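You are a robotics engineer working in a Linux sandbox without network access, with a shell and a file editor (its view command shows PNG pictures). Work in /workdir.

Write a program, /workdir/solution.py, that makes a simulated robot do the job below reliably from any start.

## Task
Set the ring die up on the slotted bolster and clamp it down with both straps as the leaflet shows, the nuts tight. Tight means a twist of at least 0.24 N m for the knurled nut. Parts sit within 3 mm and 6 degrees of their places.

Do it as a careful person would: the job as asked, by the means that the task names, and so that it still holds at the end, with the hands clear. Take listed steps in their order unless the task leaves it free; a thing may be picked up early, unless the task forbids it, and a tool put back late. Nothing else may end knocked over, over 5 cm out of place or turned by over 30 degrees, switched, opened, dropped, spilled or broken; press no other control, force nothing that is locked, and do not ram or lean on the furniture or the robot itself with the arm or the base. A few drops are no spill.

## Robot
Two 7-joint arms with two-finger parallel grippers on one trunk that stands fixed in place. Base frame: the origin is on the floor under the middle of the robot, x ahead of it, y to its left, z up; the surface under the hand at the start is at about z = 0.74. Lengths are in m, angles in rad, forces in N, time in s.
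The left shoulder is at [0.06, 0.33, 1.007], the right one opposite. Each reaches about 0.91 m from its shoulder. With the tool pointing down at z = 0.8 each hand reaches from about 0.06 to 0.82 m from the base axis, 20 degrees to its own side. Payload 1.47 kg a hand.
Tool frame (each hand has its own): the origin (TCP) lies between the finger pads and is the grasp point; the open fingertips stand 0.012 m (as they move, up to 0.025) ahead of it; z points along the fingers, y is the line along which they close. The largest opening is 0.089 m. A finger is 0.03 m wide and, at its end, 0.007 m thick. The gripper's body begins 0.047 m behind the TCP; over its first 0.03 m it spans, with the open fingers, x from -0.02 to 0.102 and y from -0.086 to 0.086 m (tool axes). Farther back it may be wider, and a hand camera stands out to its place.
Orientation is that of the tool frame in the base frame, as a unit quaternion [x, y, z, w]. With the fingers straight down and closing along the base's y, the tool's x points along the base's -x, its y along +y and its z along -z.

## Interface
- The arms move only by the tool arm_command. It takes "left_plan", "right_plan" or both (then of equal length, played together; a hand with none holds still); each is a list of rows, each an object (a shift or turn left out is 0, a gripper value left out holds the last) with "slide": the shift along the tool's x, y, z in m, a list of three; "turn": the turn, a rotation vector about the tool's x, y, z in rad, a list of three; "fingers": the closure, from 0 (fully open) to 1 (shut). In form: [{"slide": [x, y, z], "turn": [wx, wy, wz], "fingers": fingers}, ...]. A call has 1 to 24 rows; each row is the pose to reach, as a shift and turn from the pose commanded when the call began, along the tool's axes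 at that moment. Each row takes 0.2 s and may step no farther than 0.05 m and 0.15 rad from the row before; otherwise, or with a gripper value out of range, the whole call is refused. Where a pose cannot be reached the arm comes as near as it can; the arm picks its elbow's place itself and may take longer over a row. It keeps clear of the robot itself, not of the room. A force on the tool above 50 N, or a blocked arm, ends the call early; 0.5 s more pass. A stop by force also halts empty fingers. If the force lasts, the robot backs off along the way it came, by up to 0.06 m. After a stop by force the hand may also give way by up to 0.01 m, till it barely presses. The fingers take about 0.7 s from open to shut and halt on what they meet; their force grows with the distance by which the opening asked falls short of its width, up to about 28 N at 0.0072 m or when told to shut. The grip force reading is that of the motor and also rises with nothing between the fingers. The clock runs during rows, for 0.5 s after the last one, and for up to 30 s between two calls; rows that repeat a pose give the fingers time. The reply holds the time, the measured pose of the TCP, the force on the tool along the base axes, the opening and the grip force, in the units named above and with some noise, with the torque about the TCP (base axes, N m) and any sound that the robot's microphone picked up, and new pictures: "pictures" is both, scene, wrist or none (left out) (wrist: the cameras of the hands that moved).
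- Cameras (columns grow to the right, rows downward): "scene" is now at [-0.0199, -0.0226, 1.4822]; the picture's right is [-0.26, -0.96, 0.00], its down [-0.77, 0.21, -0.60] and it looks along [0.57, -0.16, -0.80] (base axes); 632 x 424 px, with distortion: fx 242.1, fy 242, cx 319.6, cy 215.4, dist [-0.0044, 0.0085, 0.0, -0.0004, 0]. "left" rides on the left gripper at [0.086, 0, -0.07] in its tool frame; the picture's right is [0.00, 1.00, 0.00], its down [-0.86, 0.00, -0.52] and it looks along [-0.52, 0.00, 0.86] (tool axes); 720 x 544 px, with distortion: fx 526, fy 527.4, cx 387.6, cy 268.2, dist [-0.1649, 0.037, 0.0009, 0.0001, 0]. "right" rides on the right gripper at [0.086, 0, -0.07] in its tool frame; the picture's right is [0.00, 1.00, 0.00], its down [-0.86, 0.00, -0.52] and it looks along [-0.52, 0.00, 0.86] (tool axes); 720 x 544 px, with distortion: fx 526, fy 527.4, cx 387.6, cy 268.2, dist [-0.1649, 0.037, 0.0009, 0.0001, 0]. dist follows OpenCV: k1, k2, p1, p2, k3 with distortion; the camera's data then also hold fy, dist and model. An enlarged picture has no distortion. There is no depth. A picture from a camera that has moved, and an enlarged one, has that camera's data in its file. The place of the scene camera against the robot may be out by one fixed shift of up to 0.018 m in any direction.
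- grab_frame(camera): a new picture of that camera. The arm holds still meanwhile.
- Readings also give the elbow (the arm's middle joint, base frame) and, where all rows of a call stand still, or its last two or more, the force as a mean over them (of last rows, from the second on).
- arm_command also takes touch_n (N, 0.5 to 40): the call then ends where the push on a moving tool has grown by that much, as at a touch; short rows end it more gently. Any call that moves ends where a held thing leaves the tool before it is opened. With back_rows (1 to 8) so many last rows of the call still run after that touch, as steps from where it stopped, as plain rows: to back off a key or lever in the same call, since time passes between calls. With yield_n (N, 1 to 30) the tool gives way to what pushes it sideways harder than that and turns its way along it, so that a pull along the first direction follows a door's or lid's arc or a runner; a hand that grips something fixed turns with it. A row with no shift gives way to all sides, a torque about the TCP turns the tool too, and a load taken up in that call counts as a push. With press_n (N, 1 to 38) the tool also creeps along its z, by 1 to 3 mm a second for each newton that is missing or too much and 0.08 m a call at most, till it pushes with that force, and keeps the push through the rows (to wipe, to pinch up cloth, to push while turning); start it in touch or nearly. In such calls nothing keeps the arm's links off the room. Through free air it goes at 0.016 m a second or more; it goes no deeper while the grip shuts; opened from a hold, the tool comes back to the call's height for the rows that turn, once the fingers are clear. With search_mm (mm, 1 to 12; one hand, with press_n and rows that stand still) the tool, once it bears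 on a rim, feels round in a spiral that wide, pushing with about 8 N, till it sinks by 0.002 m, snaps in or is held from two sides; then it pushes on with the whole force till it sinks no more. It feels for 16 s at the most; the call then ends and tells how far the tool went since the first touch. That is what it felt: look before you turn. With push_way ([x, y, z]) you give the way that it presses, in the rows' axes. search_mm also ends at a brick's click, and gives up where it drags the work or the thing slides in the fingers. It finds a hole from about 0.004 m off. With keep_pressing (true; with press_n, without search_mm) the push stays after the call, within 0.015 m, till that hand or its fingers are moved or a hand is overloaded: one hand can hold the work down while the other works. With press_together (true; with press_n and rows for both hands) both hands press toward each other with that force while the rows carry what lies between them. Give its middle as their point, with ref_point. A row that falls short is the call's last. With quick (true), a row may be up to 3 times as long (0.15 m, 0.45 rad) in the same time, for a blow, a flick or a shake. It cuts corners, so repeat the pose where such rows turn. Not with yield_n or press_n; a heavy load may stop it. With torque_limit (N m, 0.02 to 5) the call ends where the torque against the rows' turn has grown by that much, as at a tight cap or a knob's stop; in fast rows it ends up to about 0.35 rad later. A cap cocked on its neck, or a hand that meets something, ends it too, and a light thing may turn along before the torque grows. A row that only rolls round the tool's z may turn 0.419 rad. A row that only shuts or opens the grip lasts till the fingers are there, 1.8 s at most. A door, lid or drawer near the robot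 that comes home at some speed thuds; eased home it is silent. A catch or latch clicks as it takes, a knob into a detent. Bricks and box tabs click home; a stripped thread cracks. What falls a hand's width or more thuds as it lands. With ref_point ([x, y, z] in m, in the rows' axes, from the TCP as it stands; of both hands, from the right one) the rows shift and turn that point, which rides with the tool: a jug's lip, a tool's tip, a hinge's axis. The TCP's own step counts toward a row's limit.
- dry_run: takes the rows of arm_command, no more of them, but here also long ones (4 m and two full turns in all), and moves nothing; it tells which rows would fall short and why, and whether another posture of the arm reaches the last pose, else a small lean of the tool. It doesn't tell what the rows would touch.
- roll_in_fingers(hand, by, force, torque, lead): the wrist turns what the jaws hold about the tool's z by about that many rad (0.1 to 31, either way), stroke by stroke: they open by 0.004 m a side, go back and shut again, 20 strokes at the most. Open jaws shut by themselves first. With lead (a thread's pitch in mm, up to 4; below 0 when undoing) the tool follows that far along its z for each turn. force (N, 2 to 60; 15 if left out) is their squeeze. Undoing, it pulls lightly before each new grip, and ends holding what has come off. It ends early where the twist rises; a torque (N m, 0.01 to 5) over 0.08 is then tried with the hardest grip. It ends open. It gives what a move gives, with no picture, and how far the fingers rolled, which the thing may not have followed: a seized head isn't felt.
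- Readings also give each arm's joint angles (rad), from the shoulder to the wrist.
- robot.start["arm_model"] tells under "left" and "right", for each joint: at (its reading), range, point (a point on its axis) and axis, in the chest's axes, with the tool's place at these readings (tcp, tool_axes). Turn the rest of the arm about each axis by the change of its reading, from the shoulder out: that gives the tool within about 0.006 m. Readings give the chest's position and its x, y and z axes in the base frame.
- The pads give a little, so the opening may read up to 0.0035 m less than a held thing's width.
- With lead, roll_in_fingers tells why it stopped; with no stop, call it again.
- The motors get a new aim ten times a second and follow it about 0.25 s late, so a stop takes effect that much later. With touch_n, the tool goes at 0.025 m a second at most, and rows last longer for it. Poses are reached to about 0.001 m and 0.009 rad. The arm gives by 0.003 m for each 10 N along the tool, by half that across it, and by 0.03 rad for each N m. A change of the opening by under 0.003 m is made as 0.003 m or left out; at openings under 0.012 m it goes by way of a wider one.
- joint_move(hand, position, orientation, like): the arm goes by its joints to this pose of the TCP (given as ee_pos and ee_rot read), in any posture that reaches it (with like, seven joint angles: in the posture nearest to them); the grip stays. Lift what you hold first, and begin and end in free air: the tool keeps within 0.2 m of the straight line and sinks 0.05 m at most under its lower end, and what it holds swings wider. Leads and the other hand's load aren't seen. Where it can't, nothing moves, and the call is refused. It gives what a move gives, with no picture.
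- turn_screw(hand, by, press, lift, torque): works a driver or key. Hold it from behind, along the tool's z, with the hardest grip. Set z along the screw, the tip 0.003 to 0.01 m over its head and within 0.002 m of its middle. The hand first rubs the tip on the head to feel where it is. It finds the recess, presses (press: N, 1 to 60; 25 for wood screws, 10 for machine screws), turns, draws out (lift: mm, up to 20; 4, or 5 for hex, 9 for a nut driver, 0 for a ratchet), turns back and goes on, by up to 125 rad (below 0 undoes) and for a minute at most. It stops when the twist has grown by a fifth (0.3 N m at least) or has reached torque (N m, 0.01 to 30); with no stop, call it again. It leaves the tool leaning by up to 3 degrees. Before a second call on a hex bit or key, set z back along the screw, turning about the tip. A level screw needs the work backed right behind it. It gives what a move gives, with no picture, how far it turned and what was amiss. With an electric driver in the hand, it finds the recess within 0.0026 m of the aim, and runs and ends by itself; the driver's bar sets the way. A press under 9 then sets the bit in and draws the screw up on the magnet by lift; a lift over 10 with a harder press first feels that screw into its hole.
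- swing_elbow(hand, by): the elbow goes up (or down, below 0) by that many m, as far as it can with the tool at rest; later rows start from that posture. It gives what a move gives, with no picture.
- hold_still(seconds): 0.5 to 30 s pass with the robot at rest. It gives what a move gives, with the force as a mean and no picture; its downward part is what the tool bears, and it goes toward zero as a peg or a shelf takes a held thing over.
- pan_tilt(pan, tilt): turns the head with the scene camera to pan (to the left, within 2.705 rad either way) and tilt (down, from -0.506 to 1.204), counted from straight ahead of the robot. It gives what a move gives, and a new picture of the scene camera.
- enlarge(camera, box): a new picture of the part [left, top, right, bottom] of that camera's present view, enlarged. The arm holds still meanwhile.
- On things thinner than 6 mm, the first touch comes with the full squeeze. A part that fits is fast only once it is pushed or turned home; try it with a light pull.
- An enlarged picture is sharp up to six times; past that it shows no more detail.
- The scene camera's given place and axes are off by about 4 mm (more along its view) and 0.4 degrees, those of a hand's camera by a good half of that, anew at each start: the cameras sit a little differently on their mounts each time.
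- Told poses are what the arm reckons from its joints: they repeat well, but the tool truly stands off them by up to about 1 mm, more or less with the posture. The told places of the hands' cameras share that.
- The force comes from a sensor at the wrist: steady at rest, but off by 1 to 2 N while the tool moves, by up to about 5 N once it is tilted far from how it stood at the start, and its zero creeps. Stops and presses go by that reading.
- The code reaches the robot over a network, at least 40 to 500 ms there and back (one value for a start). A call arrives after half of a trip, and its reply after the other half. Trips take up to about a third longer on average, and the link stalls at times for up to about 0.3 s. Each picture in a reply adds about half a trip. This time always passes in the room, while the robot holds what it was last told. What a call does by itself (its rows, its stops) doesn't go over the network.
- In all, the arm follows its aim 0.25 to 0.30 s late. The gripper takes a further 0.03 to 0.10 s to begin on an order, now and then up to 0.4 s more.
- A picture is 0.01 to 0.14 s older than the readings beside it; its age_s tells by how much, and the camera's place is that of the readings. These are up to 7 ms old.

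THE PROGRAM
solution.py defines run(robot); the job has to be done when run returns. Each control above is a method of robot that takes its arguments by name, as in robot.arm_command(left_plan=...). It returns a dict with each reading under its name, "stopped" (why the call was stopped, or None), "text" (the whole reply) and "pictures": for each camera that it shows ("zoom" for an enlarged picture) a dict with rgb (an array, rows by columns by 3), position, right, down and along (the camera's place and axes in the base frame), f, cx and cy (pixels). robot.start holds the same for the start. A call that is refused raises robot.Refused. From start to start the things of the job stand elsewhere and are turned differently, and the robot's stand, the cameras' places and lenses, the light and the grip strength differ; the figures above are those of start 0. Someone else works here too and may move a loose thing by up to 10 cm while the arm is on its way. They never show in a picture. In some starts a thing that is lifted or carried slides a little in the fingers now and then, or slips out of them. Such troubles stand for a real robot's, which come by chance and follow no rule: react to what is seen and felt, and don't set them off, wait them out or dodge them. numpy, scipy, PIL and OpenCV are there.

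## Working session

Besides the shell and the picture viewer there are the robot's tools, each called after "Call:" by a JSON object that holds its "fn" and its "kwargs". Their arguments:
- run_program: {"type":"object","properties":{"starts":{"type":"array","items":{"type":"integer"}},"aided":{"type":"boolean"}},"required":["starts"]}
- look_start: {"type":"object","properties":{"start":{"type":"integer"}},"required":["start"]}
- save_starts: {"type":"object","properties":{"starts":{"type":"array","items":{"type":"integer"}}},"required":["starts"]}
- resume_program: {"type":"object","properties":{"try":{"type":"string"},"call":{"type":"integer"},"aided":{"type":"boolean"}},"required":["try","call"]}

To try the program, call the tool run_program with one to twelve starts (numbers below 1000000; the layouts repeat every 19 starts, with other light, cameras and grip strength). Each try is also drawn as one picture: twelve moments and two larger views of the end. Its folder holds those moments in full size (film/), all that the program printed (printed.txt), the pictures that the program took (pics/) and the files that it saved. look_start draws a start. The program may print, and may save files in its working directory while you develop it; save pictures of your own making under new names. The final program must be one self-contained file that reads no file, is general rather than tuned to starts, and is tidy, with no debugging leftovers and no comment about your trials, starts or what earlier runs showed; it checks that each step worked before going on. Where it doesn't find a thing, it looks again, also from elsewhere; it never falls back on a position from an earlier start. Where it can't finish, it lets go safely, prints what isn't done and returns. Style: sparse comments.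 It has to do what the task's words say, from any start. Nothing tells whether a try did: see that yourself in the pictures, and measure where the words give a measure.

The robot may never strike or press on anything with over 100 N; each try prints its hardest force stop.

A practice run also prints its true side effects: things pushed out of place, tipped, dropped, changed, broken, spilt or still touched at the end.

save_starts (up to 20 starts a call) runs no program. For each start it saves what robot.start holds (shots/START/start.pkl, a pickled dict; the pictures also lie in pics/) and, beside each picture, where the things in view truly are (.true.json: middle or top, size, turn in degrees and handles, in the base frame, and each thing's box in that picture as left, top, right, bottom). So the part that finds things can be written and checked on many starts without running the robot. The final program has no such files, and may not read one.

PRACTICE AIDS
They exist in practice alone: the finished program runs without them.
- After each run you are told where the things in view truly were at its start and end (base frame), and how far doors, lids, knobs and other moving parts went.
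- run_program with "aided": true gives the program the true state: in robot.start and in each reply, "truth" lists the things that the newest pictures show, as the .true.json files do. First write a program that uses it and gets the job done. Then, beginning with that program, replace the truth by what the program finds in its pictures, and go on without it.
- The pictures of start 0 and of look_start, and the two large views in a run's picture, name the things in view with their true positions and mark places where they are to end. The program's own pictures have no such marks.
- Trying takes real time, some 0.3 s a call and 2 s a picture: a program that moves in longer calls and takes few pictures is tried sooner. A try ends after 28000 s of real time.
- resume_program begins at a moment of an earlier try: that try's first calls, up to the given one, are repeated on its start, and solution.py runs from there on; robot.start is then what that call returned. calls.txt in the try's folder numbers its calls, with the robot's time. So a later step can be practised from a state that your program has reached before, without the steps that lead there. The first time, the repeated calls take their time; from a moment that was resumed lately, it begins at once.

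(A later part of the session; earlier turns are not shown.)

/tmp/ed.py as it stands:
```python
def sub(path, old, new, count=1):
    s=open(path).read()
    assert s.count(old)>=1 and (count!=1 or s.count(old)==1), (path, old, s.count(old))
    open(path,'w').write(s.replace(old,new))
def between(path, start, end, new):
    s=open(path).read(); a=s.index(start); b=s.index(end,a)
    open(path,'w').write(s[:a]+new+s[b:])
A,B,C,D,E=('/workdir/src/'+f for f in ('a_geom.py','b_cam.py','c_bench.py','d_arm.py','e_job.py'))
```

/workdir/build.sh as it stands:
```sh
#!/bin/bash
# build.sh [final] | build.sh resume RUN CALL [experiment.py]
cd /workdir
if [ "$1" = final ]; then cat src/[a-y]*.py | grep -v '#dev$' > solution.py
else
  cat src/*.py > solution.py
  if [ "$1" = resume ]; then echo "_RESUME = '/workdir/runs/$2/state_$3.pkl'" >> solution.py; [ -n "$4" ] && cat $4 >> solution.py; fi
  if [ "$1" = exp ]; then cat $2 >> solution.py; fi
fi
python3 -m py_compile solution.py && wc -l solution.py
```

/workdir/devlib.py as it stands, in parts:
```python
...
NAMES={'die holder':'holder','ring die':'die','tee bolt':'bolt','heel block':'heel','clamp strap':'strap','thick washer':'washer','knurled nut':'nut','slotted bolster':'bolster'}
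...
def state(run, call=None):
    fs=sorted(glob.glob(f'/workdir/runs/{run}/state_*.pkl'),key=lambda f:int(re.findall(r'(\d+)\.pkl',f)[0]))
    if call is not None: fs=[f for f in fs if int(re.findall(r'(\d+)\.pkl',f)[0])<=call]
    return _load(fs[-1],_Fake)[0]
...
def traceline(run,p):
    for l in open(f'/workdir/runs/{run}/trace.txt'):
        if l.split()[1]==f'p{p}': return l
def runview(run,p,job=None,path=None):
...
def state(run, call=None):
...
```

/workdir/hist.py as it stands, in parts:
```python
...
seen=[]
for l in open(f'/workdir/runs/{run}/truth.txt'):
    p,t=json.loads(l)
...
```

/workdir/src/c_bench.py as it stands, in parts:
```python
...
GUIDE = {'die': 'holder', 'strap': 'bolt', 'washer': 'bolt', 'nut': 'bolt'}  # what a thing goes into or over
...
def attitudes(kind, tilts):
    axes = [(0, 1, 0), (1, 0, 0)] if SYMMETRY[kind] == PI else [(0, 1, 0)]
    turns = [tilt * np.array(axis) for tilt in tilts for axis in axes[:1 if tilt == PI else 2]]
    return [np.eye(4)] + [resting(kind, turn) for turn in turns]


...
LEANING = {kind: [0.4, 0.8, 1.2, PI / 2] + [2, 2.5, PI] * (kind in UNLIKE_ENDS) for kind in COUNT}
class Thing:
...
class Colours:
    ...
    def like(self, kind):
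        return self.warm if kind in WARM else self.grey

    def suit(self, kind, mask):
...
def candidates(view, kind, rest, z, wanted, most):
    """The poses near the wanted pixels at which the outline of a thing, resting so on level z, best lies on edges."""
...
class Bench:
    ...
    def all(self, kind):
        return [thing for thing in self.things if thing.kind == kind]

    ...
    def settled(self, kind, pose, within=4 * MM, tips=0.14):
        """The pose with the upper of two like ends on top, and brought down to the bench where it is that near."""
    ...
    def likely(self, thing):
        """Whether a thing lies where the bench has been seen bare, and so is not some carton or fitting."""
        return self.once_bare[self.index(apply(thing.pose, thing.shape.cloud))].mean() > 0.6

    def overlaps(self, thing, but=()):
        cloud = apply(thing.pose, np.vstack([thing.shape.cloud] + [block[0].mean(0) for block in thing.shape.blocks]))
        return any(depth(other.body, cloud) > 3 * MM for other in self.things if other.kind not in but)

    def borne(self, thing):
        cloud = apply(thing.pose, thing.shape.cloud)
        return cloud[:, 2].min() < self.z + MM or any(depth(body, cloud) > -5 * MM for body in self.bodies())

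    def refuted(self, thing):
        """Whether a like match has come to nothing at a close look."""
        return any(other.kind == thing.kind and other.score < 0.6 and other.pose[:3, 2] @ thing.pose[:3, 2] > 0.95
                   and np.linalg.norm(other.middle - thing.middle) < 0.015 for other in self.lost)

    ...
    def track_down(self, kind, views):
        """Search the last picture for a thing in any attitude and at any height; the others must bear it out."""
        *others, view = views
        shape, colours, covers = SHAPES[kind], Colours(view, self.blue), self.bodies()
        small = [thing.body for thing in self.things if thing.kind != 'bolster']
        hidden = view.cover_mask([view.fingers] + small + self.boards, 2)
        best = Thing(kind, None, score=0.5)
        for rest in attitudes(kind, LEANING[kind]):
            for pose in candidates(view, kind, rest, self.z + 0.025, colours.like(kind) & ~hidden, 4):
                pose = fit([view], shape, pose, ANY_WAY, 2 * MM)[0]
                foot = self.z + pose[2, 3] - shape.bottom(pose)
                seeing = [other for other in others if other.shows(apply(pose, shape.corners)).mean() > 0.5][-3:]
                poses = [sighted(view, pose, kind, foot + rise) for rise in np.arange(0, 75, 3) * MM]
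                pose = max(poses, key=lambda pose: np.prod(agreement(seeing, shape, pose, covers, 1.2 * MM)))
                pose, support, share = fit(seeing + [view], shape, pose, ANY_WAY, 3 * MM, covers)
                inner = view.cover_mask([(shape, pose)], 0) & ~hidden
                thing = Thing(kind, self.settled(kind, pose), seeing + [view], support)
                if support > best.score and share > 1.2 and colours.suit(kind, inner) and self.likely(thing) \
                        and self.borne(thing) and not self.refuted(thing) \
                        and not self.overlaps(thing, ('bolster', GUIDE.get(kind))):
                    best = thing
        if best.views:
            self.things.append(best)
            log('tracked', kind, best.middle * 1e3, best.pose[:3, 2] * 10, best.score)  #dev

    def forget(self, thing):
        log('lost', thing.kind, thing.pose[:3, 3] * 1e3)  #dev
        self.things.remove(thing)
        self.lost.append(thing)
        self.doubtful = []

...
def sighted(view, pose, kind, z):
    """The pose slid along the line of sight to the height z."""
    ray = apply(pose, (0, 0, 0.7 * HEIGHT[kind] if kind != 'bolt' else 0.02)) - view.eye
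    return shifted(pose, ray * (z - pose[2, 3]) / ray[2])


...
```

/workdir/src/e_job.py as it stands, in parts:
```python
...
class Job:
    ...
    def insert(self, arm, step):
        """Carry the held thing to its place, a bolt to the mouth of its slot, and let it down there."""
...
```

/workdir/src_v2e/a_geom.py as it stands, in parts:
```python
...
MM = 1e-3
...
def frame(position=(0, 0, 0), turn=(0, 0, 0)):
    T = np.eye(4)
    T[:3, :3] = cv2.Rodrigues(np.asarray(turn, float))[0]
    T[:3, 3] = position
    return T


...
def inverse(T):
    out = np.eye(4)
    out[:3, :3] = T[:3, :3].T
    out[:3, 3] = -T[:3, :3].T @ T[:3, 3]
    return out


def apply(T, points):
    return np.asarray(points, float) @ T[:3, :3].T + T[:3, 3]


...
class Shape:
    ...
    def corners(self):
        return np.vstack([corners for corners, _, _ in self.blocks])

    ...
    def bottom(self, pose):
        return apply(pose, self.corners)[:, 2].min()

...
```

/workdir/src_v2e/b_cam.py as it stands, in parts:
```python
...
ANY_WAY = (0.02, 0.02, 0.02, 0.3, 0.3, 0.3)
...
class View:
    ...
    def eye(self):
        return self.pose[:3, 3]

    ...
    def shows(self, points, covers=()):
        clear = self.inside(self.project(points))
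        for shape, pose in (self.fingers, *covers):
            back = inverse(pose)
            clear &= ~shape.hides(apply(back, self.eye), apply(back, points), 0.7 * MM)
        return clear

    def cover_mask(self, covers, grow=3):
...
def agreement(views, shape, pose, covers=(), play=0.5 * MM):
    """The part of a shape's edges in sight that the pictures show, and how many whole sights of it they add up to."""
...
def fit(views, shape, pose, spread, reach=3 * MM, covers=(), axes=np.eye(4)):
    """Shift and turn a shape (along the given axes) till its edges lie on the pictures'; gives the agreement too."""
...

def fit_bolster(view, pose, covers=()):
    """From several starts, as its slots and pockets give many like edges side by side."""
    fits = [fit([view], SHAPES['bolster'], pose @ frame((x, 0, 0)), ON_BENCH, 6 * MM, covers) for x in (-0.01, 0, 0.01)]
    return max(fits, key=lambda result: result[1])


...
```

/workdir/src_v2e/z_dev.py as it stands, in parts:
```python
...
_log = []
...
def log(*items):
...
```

View /workdir/dbg/a.png

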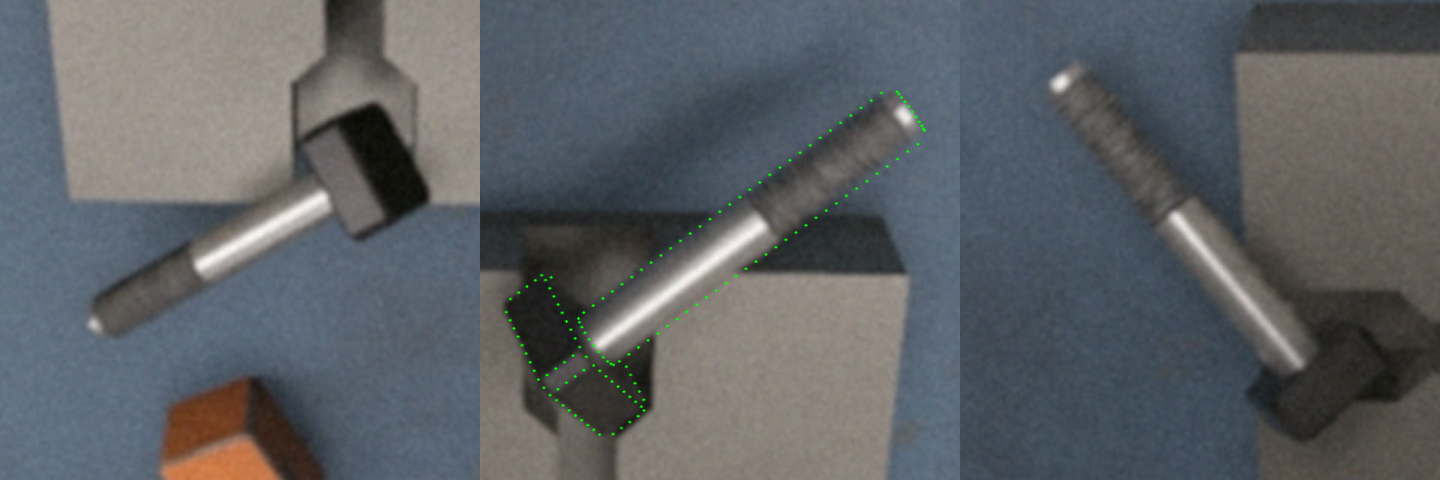

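```bash
cd /workdir; grep -B14 -A8 "nut did not go in" runs/039_start1003/log.txt | cut -c1-130; echo; grep -B3 -A7 "fingers met" runs/039_start1009/log.txt | cut -c1-130; echo; for s in 1002 1003 1004 1009; do grep -h "twist" runs/039_start$s/log.txt | cut -c1-120; done
```

```text
281 p65 grip nut room 6.00 gap 33.20 lean [0. 0. 0.] 1.48
282 p66  in hand [ 0.5 -0.2] 0.59 0.87 33.20
284 p67  in hand [-0.2  0.4] 0.68 0.90 33.20
284 p67  guide [-71.6   9.4   8. ] 0.67
286 p67  down [ 0.6  0.2 11.8] [0. 0.] [-0.3  0.1 -0.1] 32.80
287 p67  down [ 0.2 -0.1 12.1] [-0.4 -0.1] [-0.2  0.1 -1.5] 32.80
288 p67  down [ 0.5 -0.2 12.7] [-0.8  0.2] [-0.7  0.1 -3. ] 32.80
289 p67  down [ 1.  -0.3 13.4] [-1.2  0.4] [-0.5 -0.2 -1. ] 32.80
290 p67  down [ 1.  -0.9 14.8] [-1.8  0.6] [-0.3 -0.3 -1.4] 32.80
291 p67  down [-2.   1.7 17.8] [-2.5  1.2] [-0.4 -0.2  0. ] 32.80
292 p67  down [-1.4  0.5 17.6] [-1.6  0.4] [-0.6 -0.3  0.1] 32.80
293 p67  down [-1.2  0.4 17.6] [-1.1  0.3] [-0.4  0.1  0.4] 32.80
294 p67  down [-0.8  0.1 12. ] [-0.6  0.2] [-0.2 -0.5 -0.3] 32.80
295 p67  down [-0.9 -0.2 12.4] [-0.2  0.5] [-0.4  0.  -1.9] 32.80
295 p67 TROUBLE the nut did not go in
300 p68 put down [ 0.5 -0.4  4. ] lean [-0. -0. -0.] 2.07
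303 p69 see nut [-0.2  0.2  0. ]  0.88
307 p70 see nut [-0.1  0.2  0. ]  0.94
310 p70 grip nut room 6.00 gap 33.60 lean [0. 0. 0.] 2.17
311 p71  in hand [ 0.6 -0. ] 0.33 0.90 33.60
313 p72  in hand [-0.2 -0.2] 0.27 0.88 33.60
313 p72  guide [-71.5   8.5   8. ] 0.67
315 p72  down [0.2 0.2 8.4] [0. 0.] [-0.7 -0.2  0.4] 33.60

66 p17  slid [ 0.4  0.7 -0.1] [-0.3 -0.5 -0.3]
69 p18  sits bolt [0.3 0.6 0. ] [0.  0.  1.8] 0.83
71 p19 see holder [-0.1 -0.1  0. ]  0.94
75 p19 TROUBLE the fingers met something at the holder
80 p20 see holder [ 2.6 -0.2  0. ]  0.14
80 p20 lost holder [391.6 -93.9 740.4]
80 p20 TROUBLE the holder does not lie as it did
84 p21 found holder [ 458.9 -100.9  749.4] [ 0.  0. 10.] 0.94
86 p22 see holder [-0.2  0.3  0. ]  0.95
89 p22 grip holder room 6.00 gap 56.10 lean [0. 0. 0.] 1.67
90 p23  in hand [0.3 0.3] -0.05 0.86 56.10

284 p67  twist 0.46 grip 27.70 0.14 0.06 0.31 0.50 0.46
345 p71  twist 0.42 grip 28.10 0.24 0.11 0.03 0.29 0.42 0.48
273 p63  twist 0.36 grip 27.50 0.19 0.19 0.28 0.19 0.09 0.03 0.36 0.36
362 p72  twist 0.42 grip 27.90 0.18 0.29 0.32 0.44 0.42
223 p50  twist 0.44 grip 27.50 0.22 0.18 0.24 0.19 0.06 0.21 0.33 0.45 0.44
287 p54  twist 0.41 grip 28.10 0.21 0.27 0.35 0.41 0.47
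275 p62  twist 0.41 grip 27.50 0.27 0.27 0.41 0.46
344 p66  twist 0.43 grip 28.60 0.21 0.16 0.06 0.12 0.43 0.32 0.17 0.14 -0.01 0.47
```

```bash
cd /workdir; python3 - <<'EOF'
import glob,re,collections
# pecks per insertion, by kind, in the recent dev runs
stat=collections.defaultdict(list); firsts=collections.defaultdict(list)
for f in sorted(glob.glob('runs/03[259]_*/log.txt')):
    kind=None; n=0
    for l in open(f):
        w=l.split()
        if len(w)<3: continue
        if w[2]=='grip': kind=w[3]; n=0
        if w[2]=='down':
            n+=1; last=[float(x) for x in re.findall(r'\[([^\]]*)\]',l)[0].split()]
        if w[2]=='sits' and n: stat[kind].append(n); firsts[kind].append(last[2]); n=0
        if 'did not go in' in l: stat[kind].append(99); print(f,l.strip(),n,last); n=0
for k,v in stat.items():
    import numpy as np
    print(k,sorted(collections.Counter(v).items()),'rest mean %.1f sd %.1f max %.1f'%(np.mean(firsts[k]),np.std(firsts[k]),np.max(firsts[k])))
EOF
```

```text
runs/032_start206/log.txt 98 p21 TROUBLE the die did not go in 4 [0.2, -0.5, 13.5]
runs/035_start212/log.txt 95 p21 TROUBLE the die did not go in 4 [-0.1, -1.5, 14.2]
runs/035_start218/log.txt 175 p47 TROUBLE the strap did not go in 1 [0.5, 0.7, 4.5]
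runs/039_start1003/log.txt 295 p67 TROUBLE the nut did not go in 10 [-0.9, -0.2, 12.4]
bolt [(1, 49)] rest mean -0.0 sd 0.2 max 0.4
holder [(1, 23), (2, 1)] rest mean 0.1 sd 0.3 max 1.0
die [(1, 23), (2, 1), (99, 2)] rest mean -0.1 sd 0.2 max 0.2
heel [(1, 41), (2, 6), (3, 1)] rest mean 0.0 sd 0.2 max 0.4
strap [(1, 48), (99, 1)] rest mean 0.1 sd 0.5 max 2.4
washer [(1, 48)] rest mean -0.1 sd 0.2 max 0.4
nut [(1, 48), (99, 1)] rest mean 8.2 sd 0.2 max 8.6
```

```bash
cd /workdir; export OMP_NUM_THREADS=1 OPENBLAS_NUM_THREADS=1; cat > /tmp/e3.py <<'EOF'
exec(open('/tmp/ed.py').read())
sub(B, '''def fit_bolster(view''', '''def refit(views, shape, pose, covers):
    """From a rough pose in any attitude: fit again and again, with the shape tipped or rolled a little first."""
    middle = frame((0, 0, shape.corners[:, 2].max() / 2))
    nudges = [middle @ frame(turn=sign * turn) @ inverse(middle)
              for turn in np.diag([0.2, 0.2, 0.5]) for sign in (1, -1)] + [np.eye(4)]
    for reach in (5 * MM, 4 * MM, 3 * MM):
        fits = [fit(views, shape, pose @ nudge, ANY_WAY, reach, covers) for nudge in nudges]
        pose, support, share = max(fits, key=lambda result: result[1] * np.sqrt(result[2]))
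    return pose, support, share


def fit_bolster(view''')
between(C, '''        best = Thing(kind, None, score=0.5)
''', '''    def forget(self''', '''        rough = []
        for rest in attitudes(kind, LEANING[kind]):
            for pose in candidates(view, kind, rest, self.z + 0.025, colours.like(kind) & ~hidden, 4):
                pose = fit([view], shape, pose, ANY_WAY, 2 * MM)[0]
                foot = self.z + pose[2, 3] - shape.bottom(pose)
                seeing = [other for other in others if other.shows(apply(pose, shape.corners)).mean() > 0.5][-3:]
                poses = [sighted(view, pose, kind, foot + rise) for rise in np.arange(0, 75, 3) * MM]
                pose = max(poses, key=lambda pose: np.prod(agreement(seeing, shape, pose, covers, 1.2 * MM)))
                pose, support, share = fit(seeing + [view], shape, pose, ANY_WAY, 3 * MM, covers)
                thing = Thing(kind, pose, seeing + [view], support * np.sqrt(share))
                if share > 1.2 and self.likely(thing):
                    rough.append(thing)
        best = Thing(kind, None, score=0.5)
        for thing in sorted(rough, key=lambda thing: -thing.score)[:6]:
            pose, support, share = refit(thing.views, shape, thing.pose, covers)
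            inner = view.cover_mask([(shape, pose)], 0) & ~hidden
            thing = Thing(kind, self.settled(kind, pose), thing.views, support)
            log('  cand', thing.middle * 1e3, thing.pose[:3, 2] * 10, support, share, colours.suit(kind, inner), self.likely(thing), self.borne(thing), self.overlaps(thing, ('bolster', GUIDE.get(kind)))) if support > 0.4 else 0  #dev
            if support > best.score and share > 1.2 and colours.suit(kind, inner) and self.likely(thing) \\
                    and self.borne(thing) and not self.refuted(thing) \\
                    and not self.overlaps(thing, ('bolster', GUIDE.get(kind))):
                best = thing
        if best.views:
            self.things.append(best)
            log('tracked', kind, best.middle * 1e3, best.pose[:3, 2] * 10, best.score)  #dev

''')
EOF
python3 /tmp/e3.py; cat > /tmp/t3.py <<'EOF'
import sys; sys.path.insert(0,'/workdir')
import devlib
from devlib import *
import time
run='039_start1006'
job=state(run); bench=job.bench
loose=[t for t in bench.all('bolt') if t.loose][0]; bench.things.remove(loose)
for first,n in ((26,14),(40,4),(54,4)):
    vs=[]
    for p in range(first,first+n):
        vs.append(runview(run,p,job))
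        if len(vs)>1:
            t0=time.time(); k=len(devlib._log)
            bench.track_down('bolt',vs)
            print(p,'%.0fs'%(time.time()-t0),[l[4:] for l in devlib._log[k:] if 'tracked' in l] or [l[4:] for l in devlib._log[k:]][:1])
            bench.things=[t for t in bench.things if not(t.kind=='bolt' and t.loose)]
EOF
python3 /tmp/t3.py
```

```text
27 13s [' tracked bolt [527.1 -14.8 772.1] [-6.1  7.9 -0.8] 0.61']
28 14s [' tracked bolt [527.1 -15.  772.1] [-6.1  7.9 -0.9] 0.59']
29 16s []
30 16s []
31 20s []
32 21s ['   cand [579.9 247.6 754.4] [-10.    0.1  -0.1] 0.46 1.90 False True True False']
33 24s []
34 25s []
35 22s []
36 28s []
37 29s [' tracked bolt [526.6 -15.2 771.5] [-6.1  7.9 -0.7] 0.62']
38 26s [' tracked bolt [526.5 -15.3 771.7] [-6.1  7.9 -0.7] 0.58']
39 30s []
41 11s ['   cand [526.  -15.1 774.1] [-6.3  7.7 -0.6] 0.50 1.91 True True True False']
42 15s ['   cand [526.6 -17.8 768. ] [-6.6  7.2 -2.2] 0.40 2.82 True True True False']
43 17s []
55 11s ['   cand [528.7 -15.  768.6] [-5.9  7.9 -1.3] 0.42 1.86 True True True False']
56 15s [' tracked bolt [527.  -15.  772.1] [-6.1  7.9 -1.1] 0.53']
57 16s []
```

```bash
cd /workdir; export OMP_NUM_THREADS=1 OPENBLAS_NUM_THREADS=1; cat > /tmp/t4.py <<'EOF'
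import sys; sys.path.insert(0,'/workdir')
import devlib
from devlib import *
import time
out=open('/tmp/t4.out','w')
for d in sorted(glob.glob('/workdir/runs/03[019]_*'))+sorted(glob.glob('/workdir/runs/028_*')):
    run=os.path.basename(d)
    if not os.path.exists(d+'/truth.txt'): continue
    truth={p:t for p,t in map(json.loads,open(d+'/truth.txt'))}
    lines=[l.split() for l in open(d+'/log.txt') if len(l.split())>3 and l.split()[1].startswith('p')]
    done=set()
    for i,w in enumerate(lines):
        if w[2]!='lost': continue
        kind,p0=w[3],int(w[1][1:])
        nxt=[int(v[1][1:]) for v in lines[i+1:] if v[2] in('found','tracked') and v[3]==kind or v[2]=='TROUBLE' and v[3]=='no']
        if not nxt or nxt[0]-p0<2 or (kind in done): continue
        done.add(kind)
        try:
            job=state(run,int(w[0])); bench=job.bench; bench.lost=[]
            T=[(NAMES[t[0]],np.array(t[1]),t[3]) for t in truth[p0+1] if t[0] in NAMES]
            # things that are not where the state has them are dropped from it
            bench.things=[t for t in bench.things if t.kind=='bolster' or t.seated or any(k==t.kind and np.linalg.norm(c-t.middle)<0.005 for k,c,_ in T)]
            want=[(c,tilt) for k,c,tilt in T if k==kind and all(np.linalg.norm(c-t.middle)>0.005 for t in bench.all(kind))]
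            vs=[]; res=[]
            for p in range(p0+1,min(nxt[0],p0+5)+1):
                vs.append(runview(run,p,job))
                if len(vs)<2: continue
                k=len(devlib._log); keep=list(bench.things)
                bench.track_down(kind,vs); bench.things=keep
                tr=fa=0
                for l in devlib._log[k:]:
                    if ' cand ' not in l: continue
                    c=np.array(re.findall(r'\[([^\]]*)\]',l)[0].split(),float)*1e-3
                    s,sh,a,b,c2,o=l.split()[-6:]
                    if float(sh)>1.2 and (a,b,c2,o)==('True','True','True','False'):
                        if any(np.linalg.norm(c-x)<0.008 for x,_ in want): tr=max(tr,float(s))
                        else: fa=max(fa,float(s))
                res.append(f'{tr:.2f}/{fa:.2f}')
            print(run,kind,p0,nxt[0]-p0,[(list(np.round(c*1e3).astype(int).tolist()),t) for c,t in want],' '.join(res),file=out,flush=True)
        except Exception as e:
            print(run,kind,'ERR',repr(e)[:80],file=out,flush=True)
print('end',file=out,flush=True)
EOF
python3 /tmp/t4.py; cat /tmp/t4.out
```

```text
Still running in the background as job /tmp/bash_jobs.1000/131e4a67fc8f (pid 11802).
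```

```bash
cat /tmp/t4.out
```

```text
030_start103 bolt 20 2 [([484, -274, 748], 96)] 0.64/0.00
030_start103 die 65 2 [([568, -245, 782], 0)] 0.75/0.00
030_start103 heel 76 2 [([605, -216, 780], 90)] 0.68/0.58
030_start104 washer 89 5 [] 0.00/0.46 0.00/0.00 0.00/0.00 0.00/0.43
030_start105 holder 36 2 [([405, -75, 762], 30)] 0.83/0.00
030_start105 die 55 2 [([508, -138, 800], 0)] 0.76/0.00
030_start108 bolt 24 2 [([448, -462, 758], 77)] 0.66/0.00
030_start108 die 40 5 [([441, -137, 777], 133)] 0.00/0.43 0.62/0.42 0.00/0.00 0.00/0.43
030_start110 holder 27 2 [([459, -135, 783], 8)] 0.77/0.45
030_start110 strap 61 2 [([498, -136, 798], 19)] 0.76/0.00
030_start110 washer 83 2 [] 0.00/0.00
030_start110 nut 111 2 [([492, -11, 807], 0)] 0.87/0.00
030_start112 die 33 2 [([479, -150, 800], 0)] 0.66/0.00
031_start114 bolt 8 47 [([653, 113, 776], 0), ([521, -144, 8], 96)] 0.00/0.00 0.00/0.00 0.00/0.00 0.00/0.00
031_start115 die 30 2 [([496, -259, 782], 0)] 0.74/0.57
031_start115 strap 55 2 [([496, -183, 774], 0)] 0.61/0.45
031_start115 nut 83 7 [([636, 49, 749], 0)] 0.00/0.00 0.00/0.00 0.00/0.00 0.00/0.00
031_start117 bolt 20 3 [([611, -321, 762], 122)] 0.45/0.00 0.64/0.00
031_start118 bolt 8 2 [([495, -328, 804], 0), ([653, -250, 776], 0)] 0.00/0.00
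031_start118 strap 64 2 [([494, -160, 774], 0)] 0.84/0.51
031_start118 washer 75 3 [([468, -82, 752], 90)] 0.00/0.00 0.64/0.49
031_start120 washer 63 2 [([546, -235, 772], 180)] 0.88/0.00
031_start121 washer 86 2 [([402, -127, 772], 0)] 0.87/0.00
039_start1002 bolt 12 2 [([377, -320, 748], 96)] 0.66/0.00
039_start1006 bolt 25 14 [([527, -16, 772], 96)] 0.61/0.00 0.59/0.00 0.00/0.00 0.00/0.00
028_start100 heel 52 2 [([595, -81, 800], 22)] 0.59/0.00
028_start102 bolt 11 2 [([273, -142, 776], 0), ([369, -136, 766], 63)] 0.00/0.00
028_start102 die 40 2 [([310, -25, 755], 90)] 0.00/0.00
028_start106 bolt 8 2 [([487, -101, 776], 0), ([500, -135, 748], 96)] 0.00/0.00
028_start106 die 83 2 [] 0.00/0.00
028_start107 bolt 8 2 [([442, -227, 804], 0), ([396, -130, 776], 0)] 0.00/0.00
028_start107 holder 26 2 [([495, -187, 777], 0)] 0.00/0.00
028_start107 strap 62 2 [([500, -271, 761], 159)] 0.77/0.00
028_start109 bolt 8 2 [([585, -132, 804], 0), ([391, -264, 776], 0)] 0.00/0.00
028_start111 holder 16 2 [([442, -205, 777], 0)] 0.79/0.00
028_start111 die 27 2 [([437, -95, 783], 92)] 0.59/0.45
028_start111 heel 44 2 [([571, -106, 758], 21)] 0.63/0.00
028_start111 strap 77 2 [([573, -168, 762], 23)] 0.74/0.46
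028_start111 washer 93 4 [([498, -181, 772], 0)] 0.00/0.42 0.00/0.00 0.00/0.56
end
```

```bash
cd /workdir; export OMP_NUM_THREADS=1 OPENBLAS_NUM_THREADS=1; grep -A2 "p26 lost holder" runs/028_start107/log.txt | cut -c1-120; grep -A2 "p40 lost die" runs/028_start102/log.txt| cut -c1-120; grep -A3 "p93 lost washer" runs/028_start111/log.txt| cut -c1-120; cat > /tmp/t5.py <<'EOF'
import sys; sys.path.insert(0,'/workdir')
import devlib
from devlib import *
for run,kind,p0,n in (('028_start107','holder',26,2),('028_start102','die',40,2),('028_start111','washer',93,4)):
    d='/workdir/runs/'+run
    truth={p:t for p,t in map(json.loads,open(d+'/truth.txt'))}
    call=int(traceline(run,p0+1).split()[0])
    job=state(run,call); bench=job.bench; bench.lost=[]
    T=[(NAMES[t[0]],np.array(t[1]),t[3]) for t in truth[p0+1] if t[0] in NAMES]
    bench.things=[t for t in bench.things if t.kind=='bolster' or t.seated or any(k==t.kind and np.linalg.norm(c-t.middle)<0.005 for k,c,_ in T)]
    vs=[runview(run,p,job) for p in range(p0+1,p0+n+1)]
    k=len(devlib._log); bench.track_down(kind,vs); print(run,*devlib._log[k:],sep='\n')
EOF
python3 /tmp/t5.py
```

```text
95 p26 lost holder [ 494.4 -201.5  816.6]
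101 p28 tracked holder [ 495.5 -187.4  777.8] [-0.1 -0.  10. ] 0.84
101 p28 relay holder right 6.00
144 p40 lost die [391.6 -97.9 810.5]
150 p42 found die [309.6 -25.  755.2] [7.5 6.6 0. ] 0.73
150 p42 relay die right 6.00
353 p93 lost washer [ 498.  -182.7  795.6]
353 p93 TROUBLE the washer does not sit right
364 p97 tracked washer [ 259.6 -107.5  751.6] [-6.2  0.   7.9] 0.56
364 p97 relay washer right 6.00
028_start107
0 p0   cand [ 495.5 -187.4  777.8] [-0.1 -0.  10. ] 0.84 1.83 True True True True
0 p0   cand [ 495.5 -187.5  777.8] [  0.1   0.1 -10. ] 0.75 1.83 True True True True
0 p0   cand [ 495.5 -187.4  777.8] [-0.1 -0.  10. ] 0.84 1.83 True True True True
0 p0   cand [ 495.5 -187.4  777.8] [  0.1   0.  -10. ] 0.75 1.84 True True True True
0 p0   cand [ 585.8 -170.5  844.6] [ 9.5 -0.  -3. ] 0.41 1.84 False True False False
028_start102
0 p0   cand [256.4  18.6 768.9] [-7.5  1.2  6.5] 0.48 2.00 False True True True
0 p0   cand [ 449.7 -140.2  820.3] [0.1 9.8 2. ] 0.40 2.00 False True False False
028_start111
0 p0   cand [ 259.7 -107.6  751.6] [-6.2  0.   7.9] 0.56 1.90 True True True False
0 p0   cand [ 260.6 -158.5  751.5] [-6.   0.2  8. ] 0.53 2.00 True True True False
0 p0 tracked washer [ 259.7 -107.6  751.6] [-6.2  0.   7.9] 0.56
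```

```bash
cd /workdir; cat > /tmp/e4.py <<'EOF'
exec(open('/tmp/ed.py').read())
sub(C, """        best = Thing(kind, None, score=0.5)
""", """        best = Thing(kind, None, score=0.5)
        hosts = {'bolster', 'bolt', GUIDE.get(kind)} - {kind}  # what it may have fallen into or over
""")
sub(C, """                    and self.borne(thing) and not self.refuted(thing) \\
                    and not self.overlaps(thing, ('bolster', GUIDE.get(kind))):
""", """                    and self.borne(thing) and not self.refuted(thing) and not self.overlaps(thing, hosts):
""")
sub(C, """self.overlaps(thing, ('bolster', GUIDE.get(kind)))) if""", """self.overlaps(thing, hosts)) if""")
EOF
python3 /tmp/e4.py; export OMP_NUM_THREADS=1 OPENBLAS_NUM_THREADS=1; python3 /tmp/t5.py | grep tracked; cat dropall.py; cat chk.sh; cat lg.sh
```

```text
0 p0 tracked holder [ 495.5 -187.4  777.8] [-0.1 -0.  10. ] 0.84
0 p0 tracked washer [ 259.7 -107.6  751.6] [-6.2  0.   7.9] 0.56
_DROP = {'bolt': 0.8, 'holder': 0.5, 'die': 1, 'heel': 0.7, 'strap': 0.5, 'washer': 0.5, 'nut': 0.5}
_SEED = 5
#!/bin/bash
# chk.sh NNN : troubles and twists of a batch
for r in runs/$1_*; do echo "${r#runs/}: felt $(grep ' felt' $r/log.txt | cut -d' ' -f4 | tr '\n' ' ')twist $(grep '  twist' $r/log.txt | cut -d' ' -f5 | tr '\n' ' ') $(grep -E 'TROUBLE|CRASH' $r/log.txt | cut -d' ' -f1,4- | sed 's/the right arm //; s/stopped in row [0-9]* (right hand): //' | cut -c1-48 | tr '\n' ';')"; done
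#!/bin/bash
# lg.sh RUN : the interesting lines of a log
grep -v -E "^[0-9]+ p[0-9]+ (see| in hand| stroke| guide| slid| again|cal)" runs/$1/log.txt | grep -v -E " down \[[^]]*\] \[0. 0.\]" | grep -v -E "grip .*lean \[ ?-?0\. +-?0\. +-?0\. ?\]" | sed -e 's/the right arm //; s/  */ /g' | cut -c1-${2:-110}
```

```bash
cd /workdir; sed -i 's/_SEED = 5/_SEED = 6/' dropall.py; cp -r src src_v2f; ./build.sh exp dropall.py
```

```text
1835 solution.py
```

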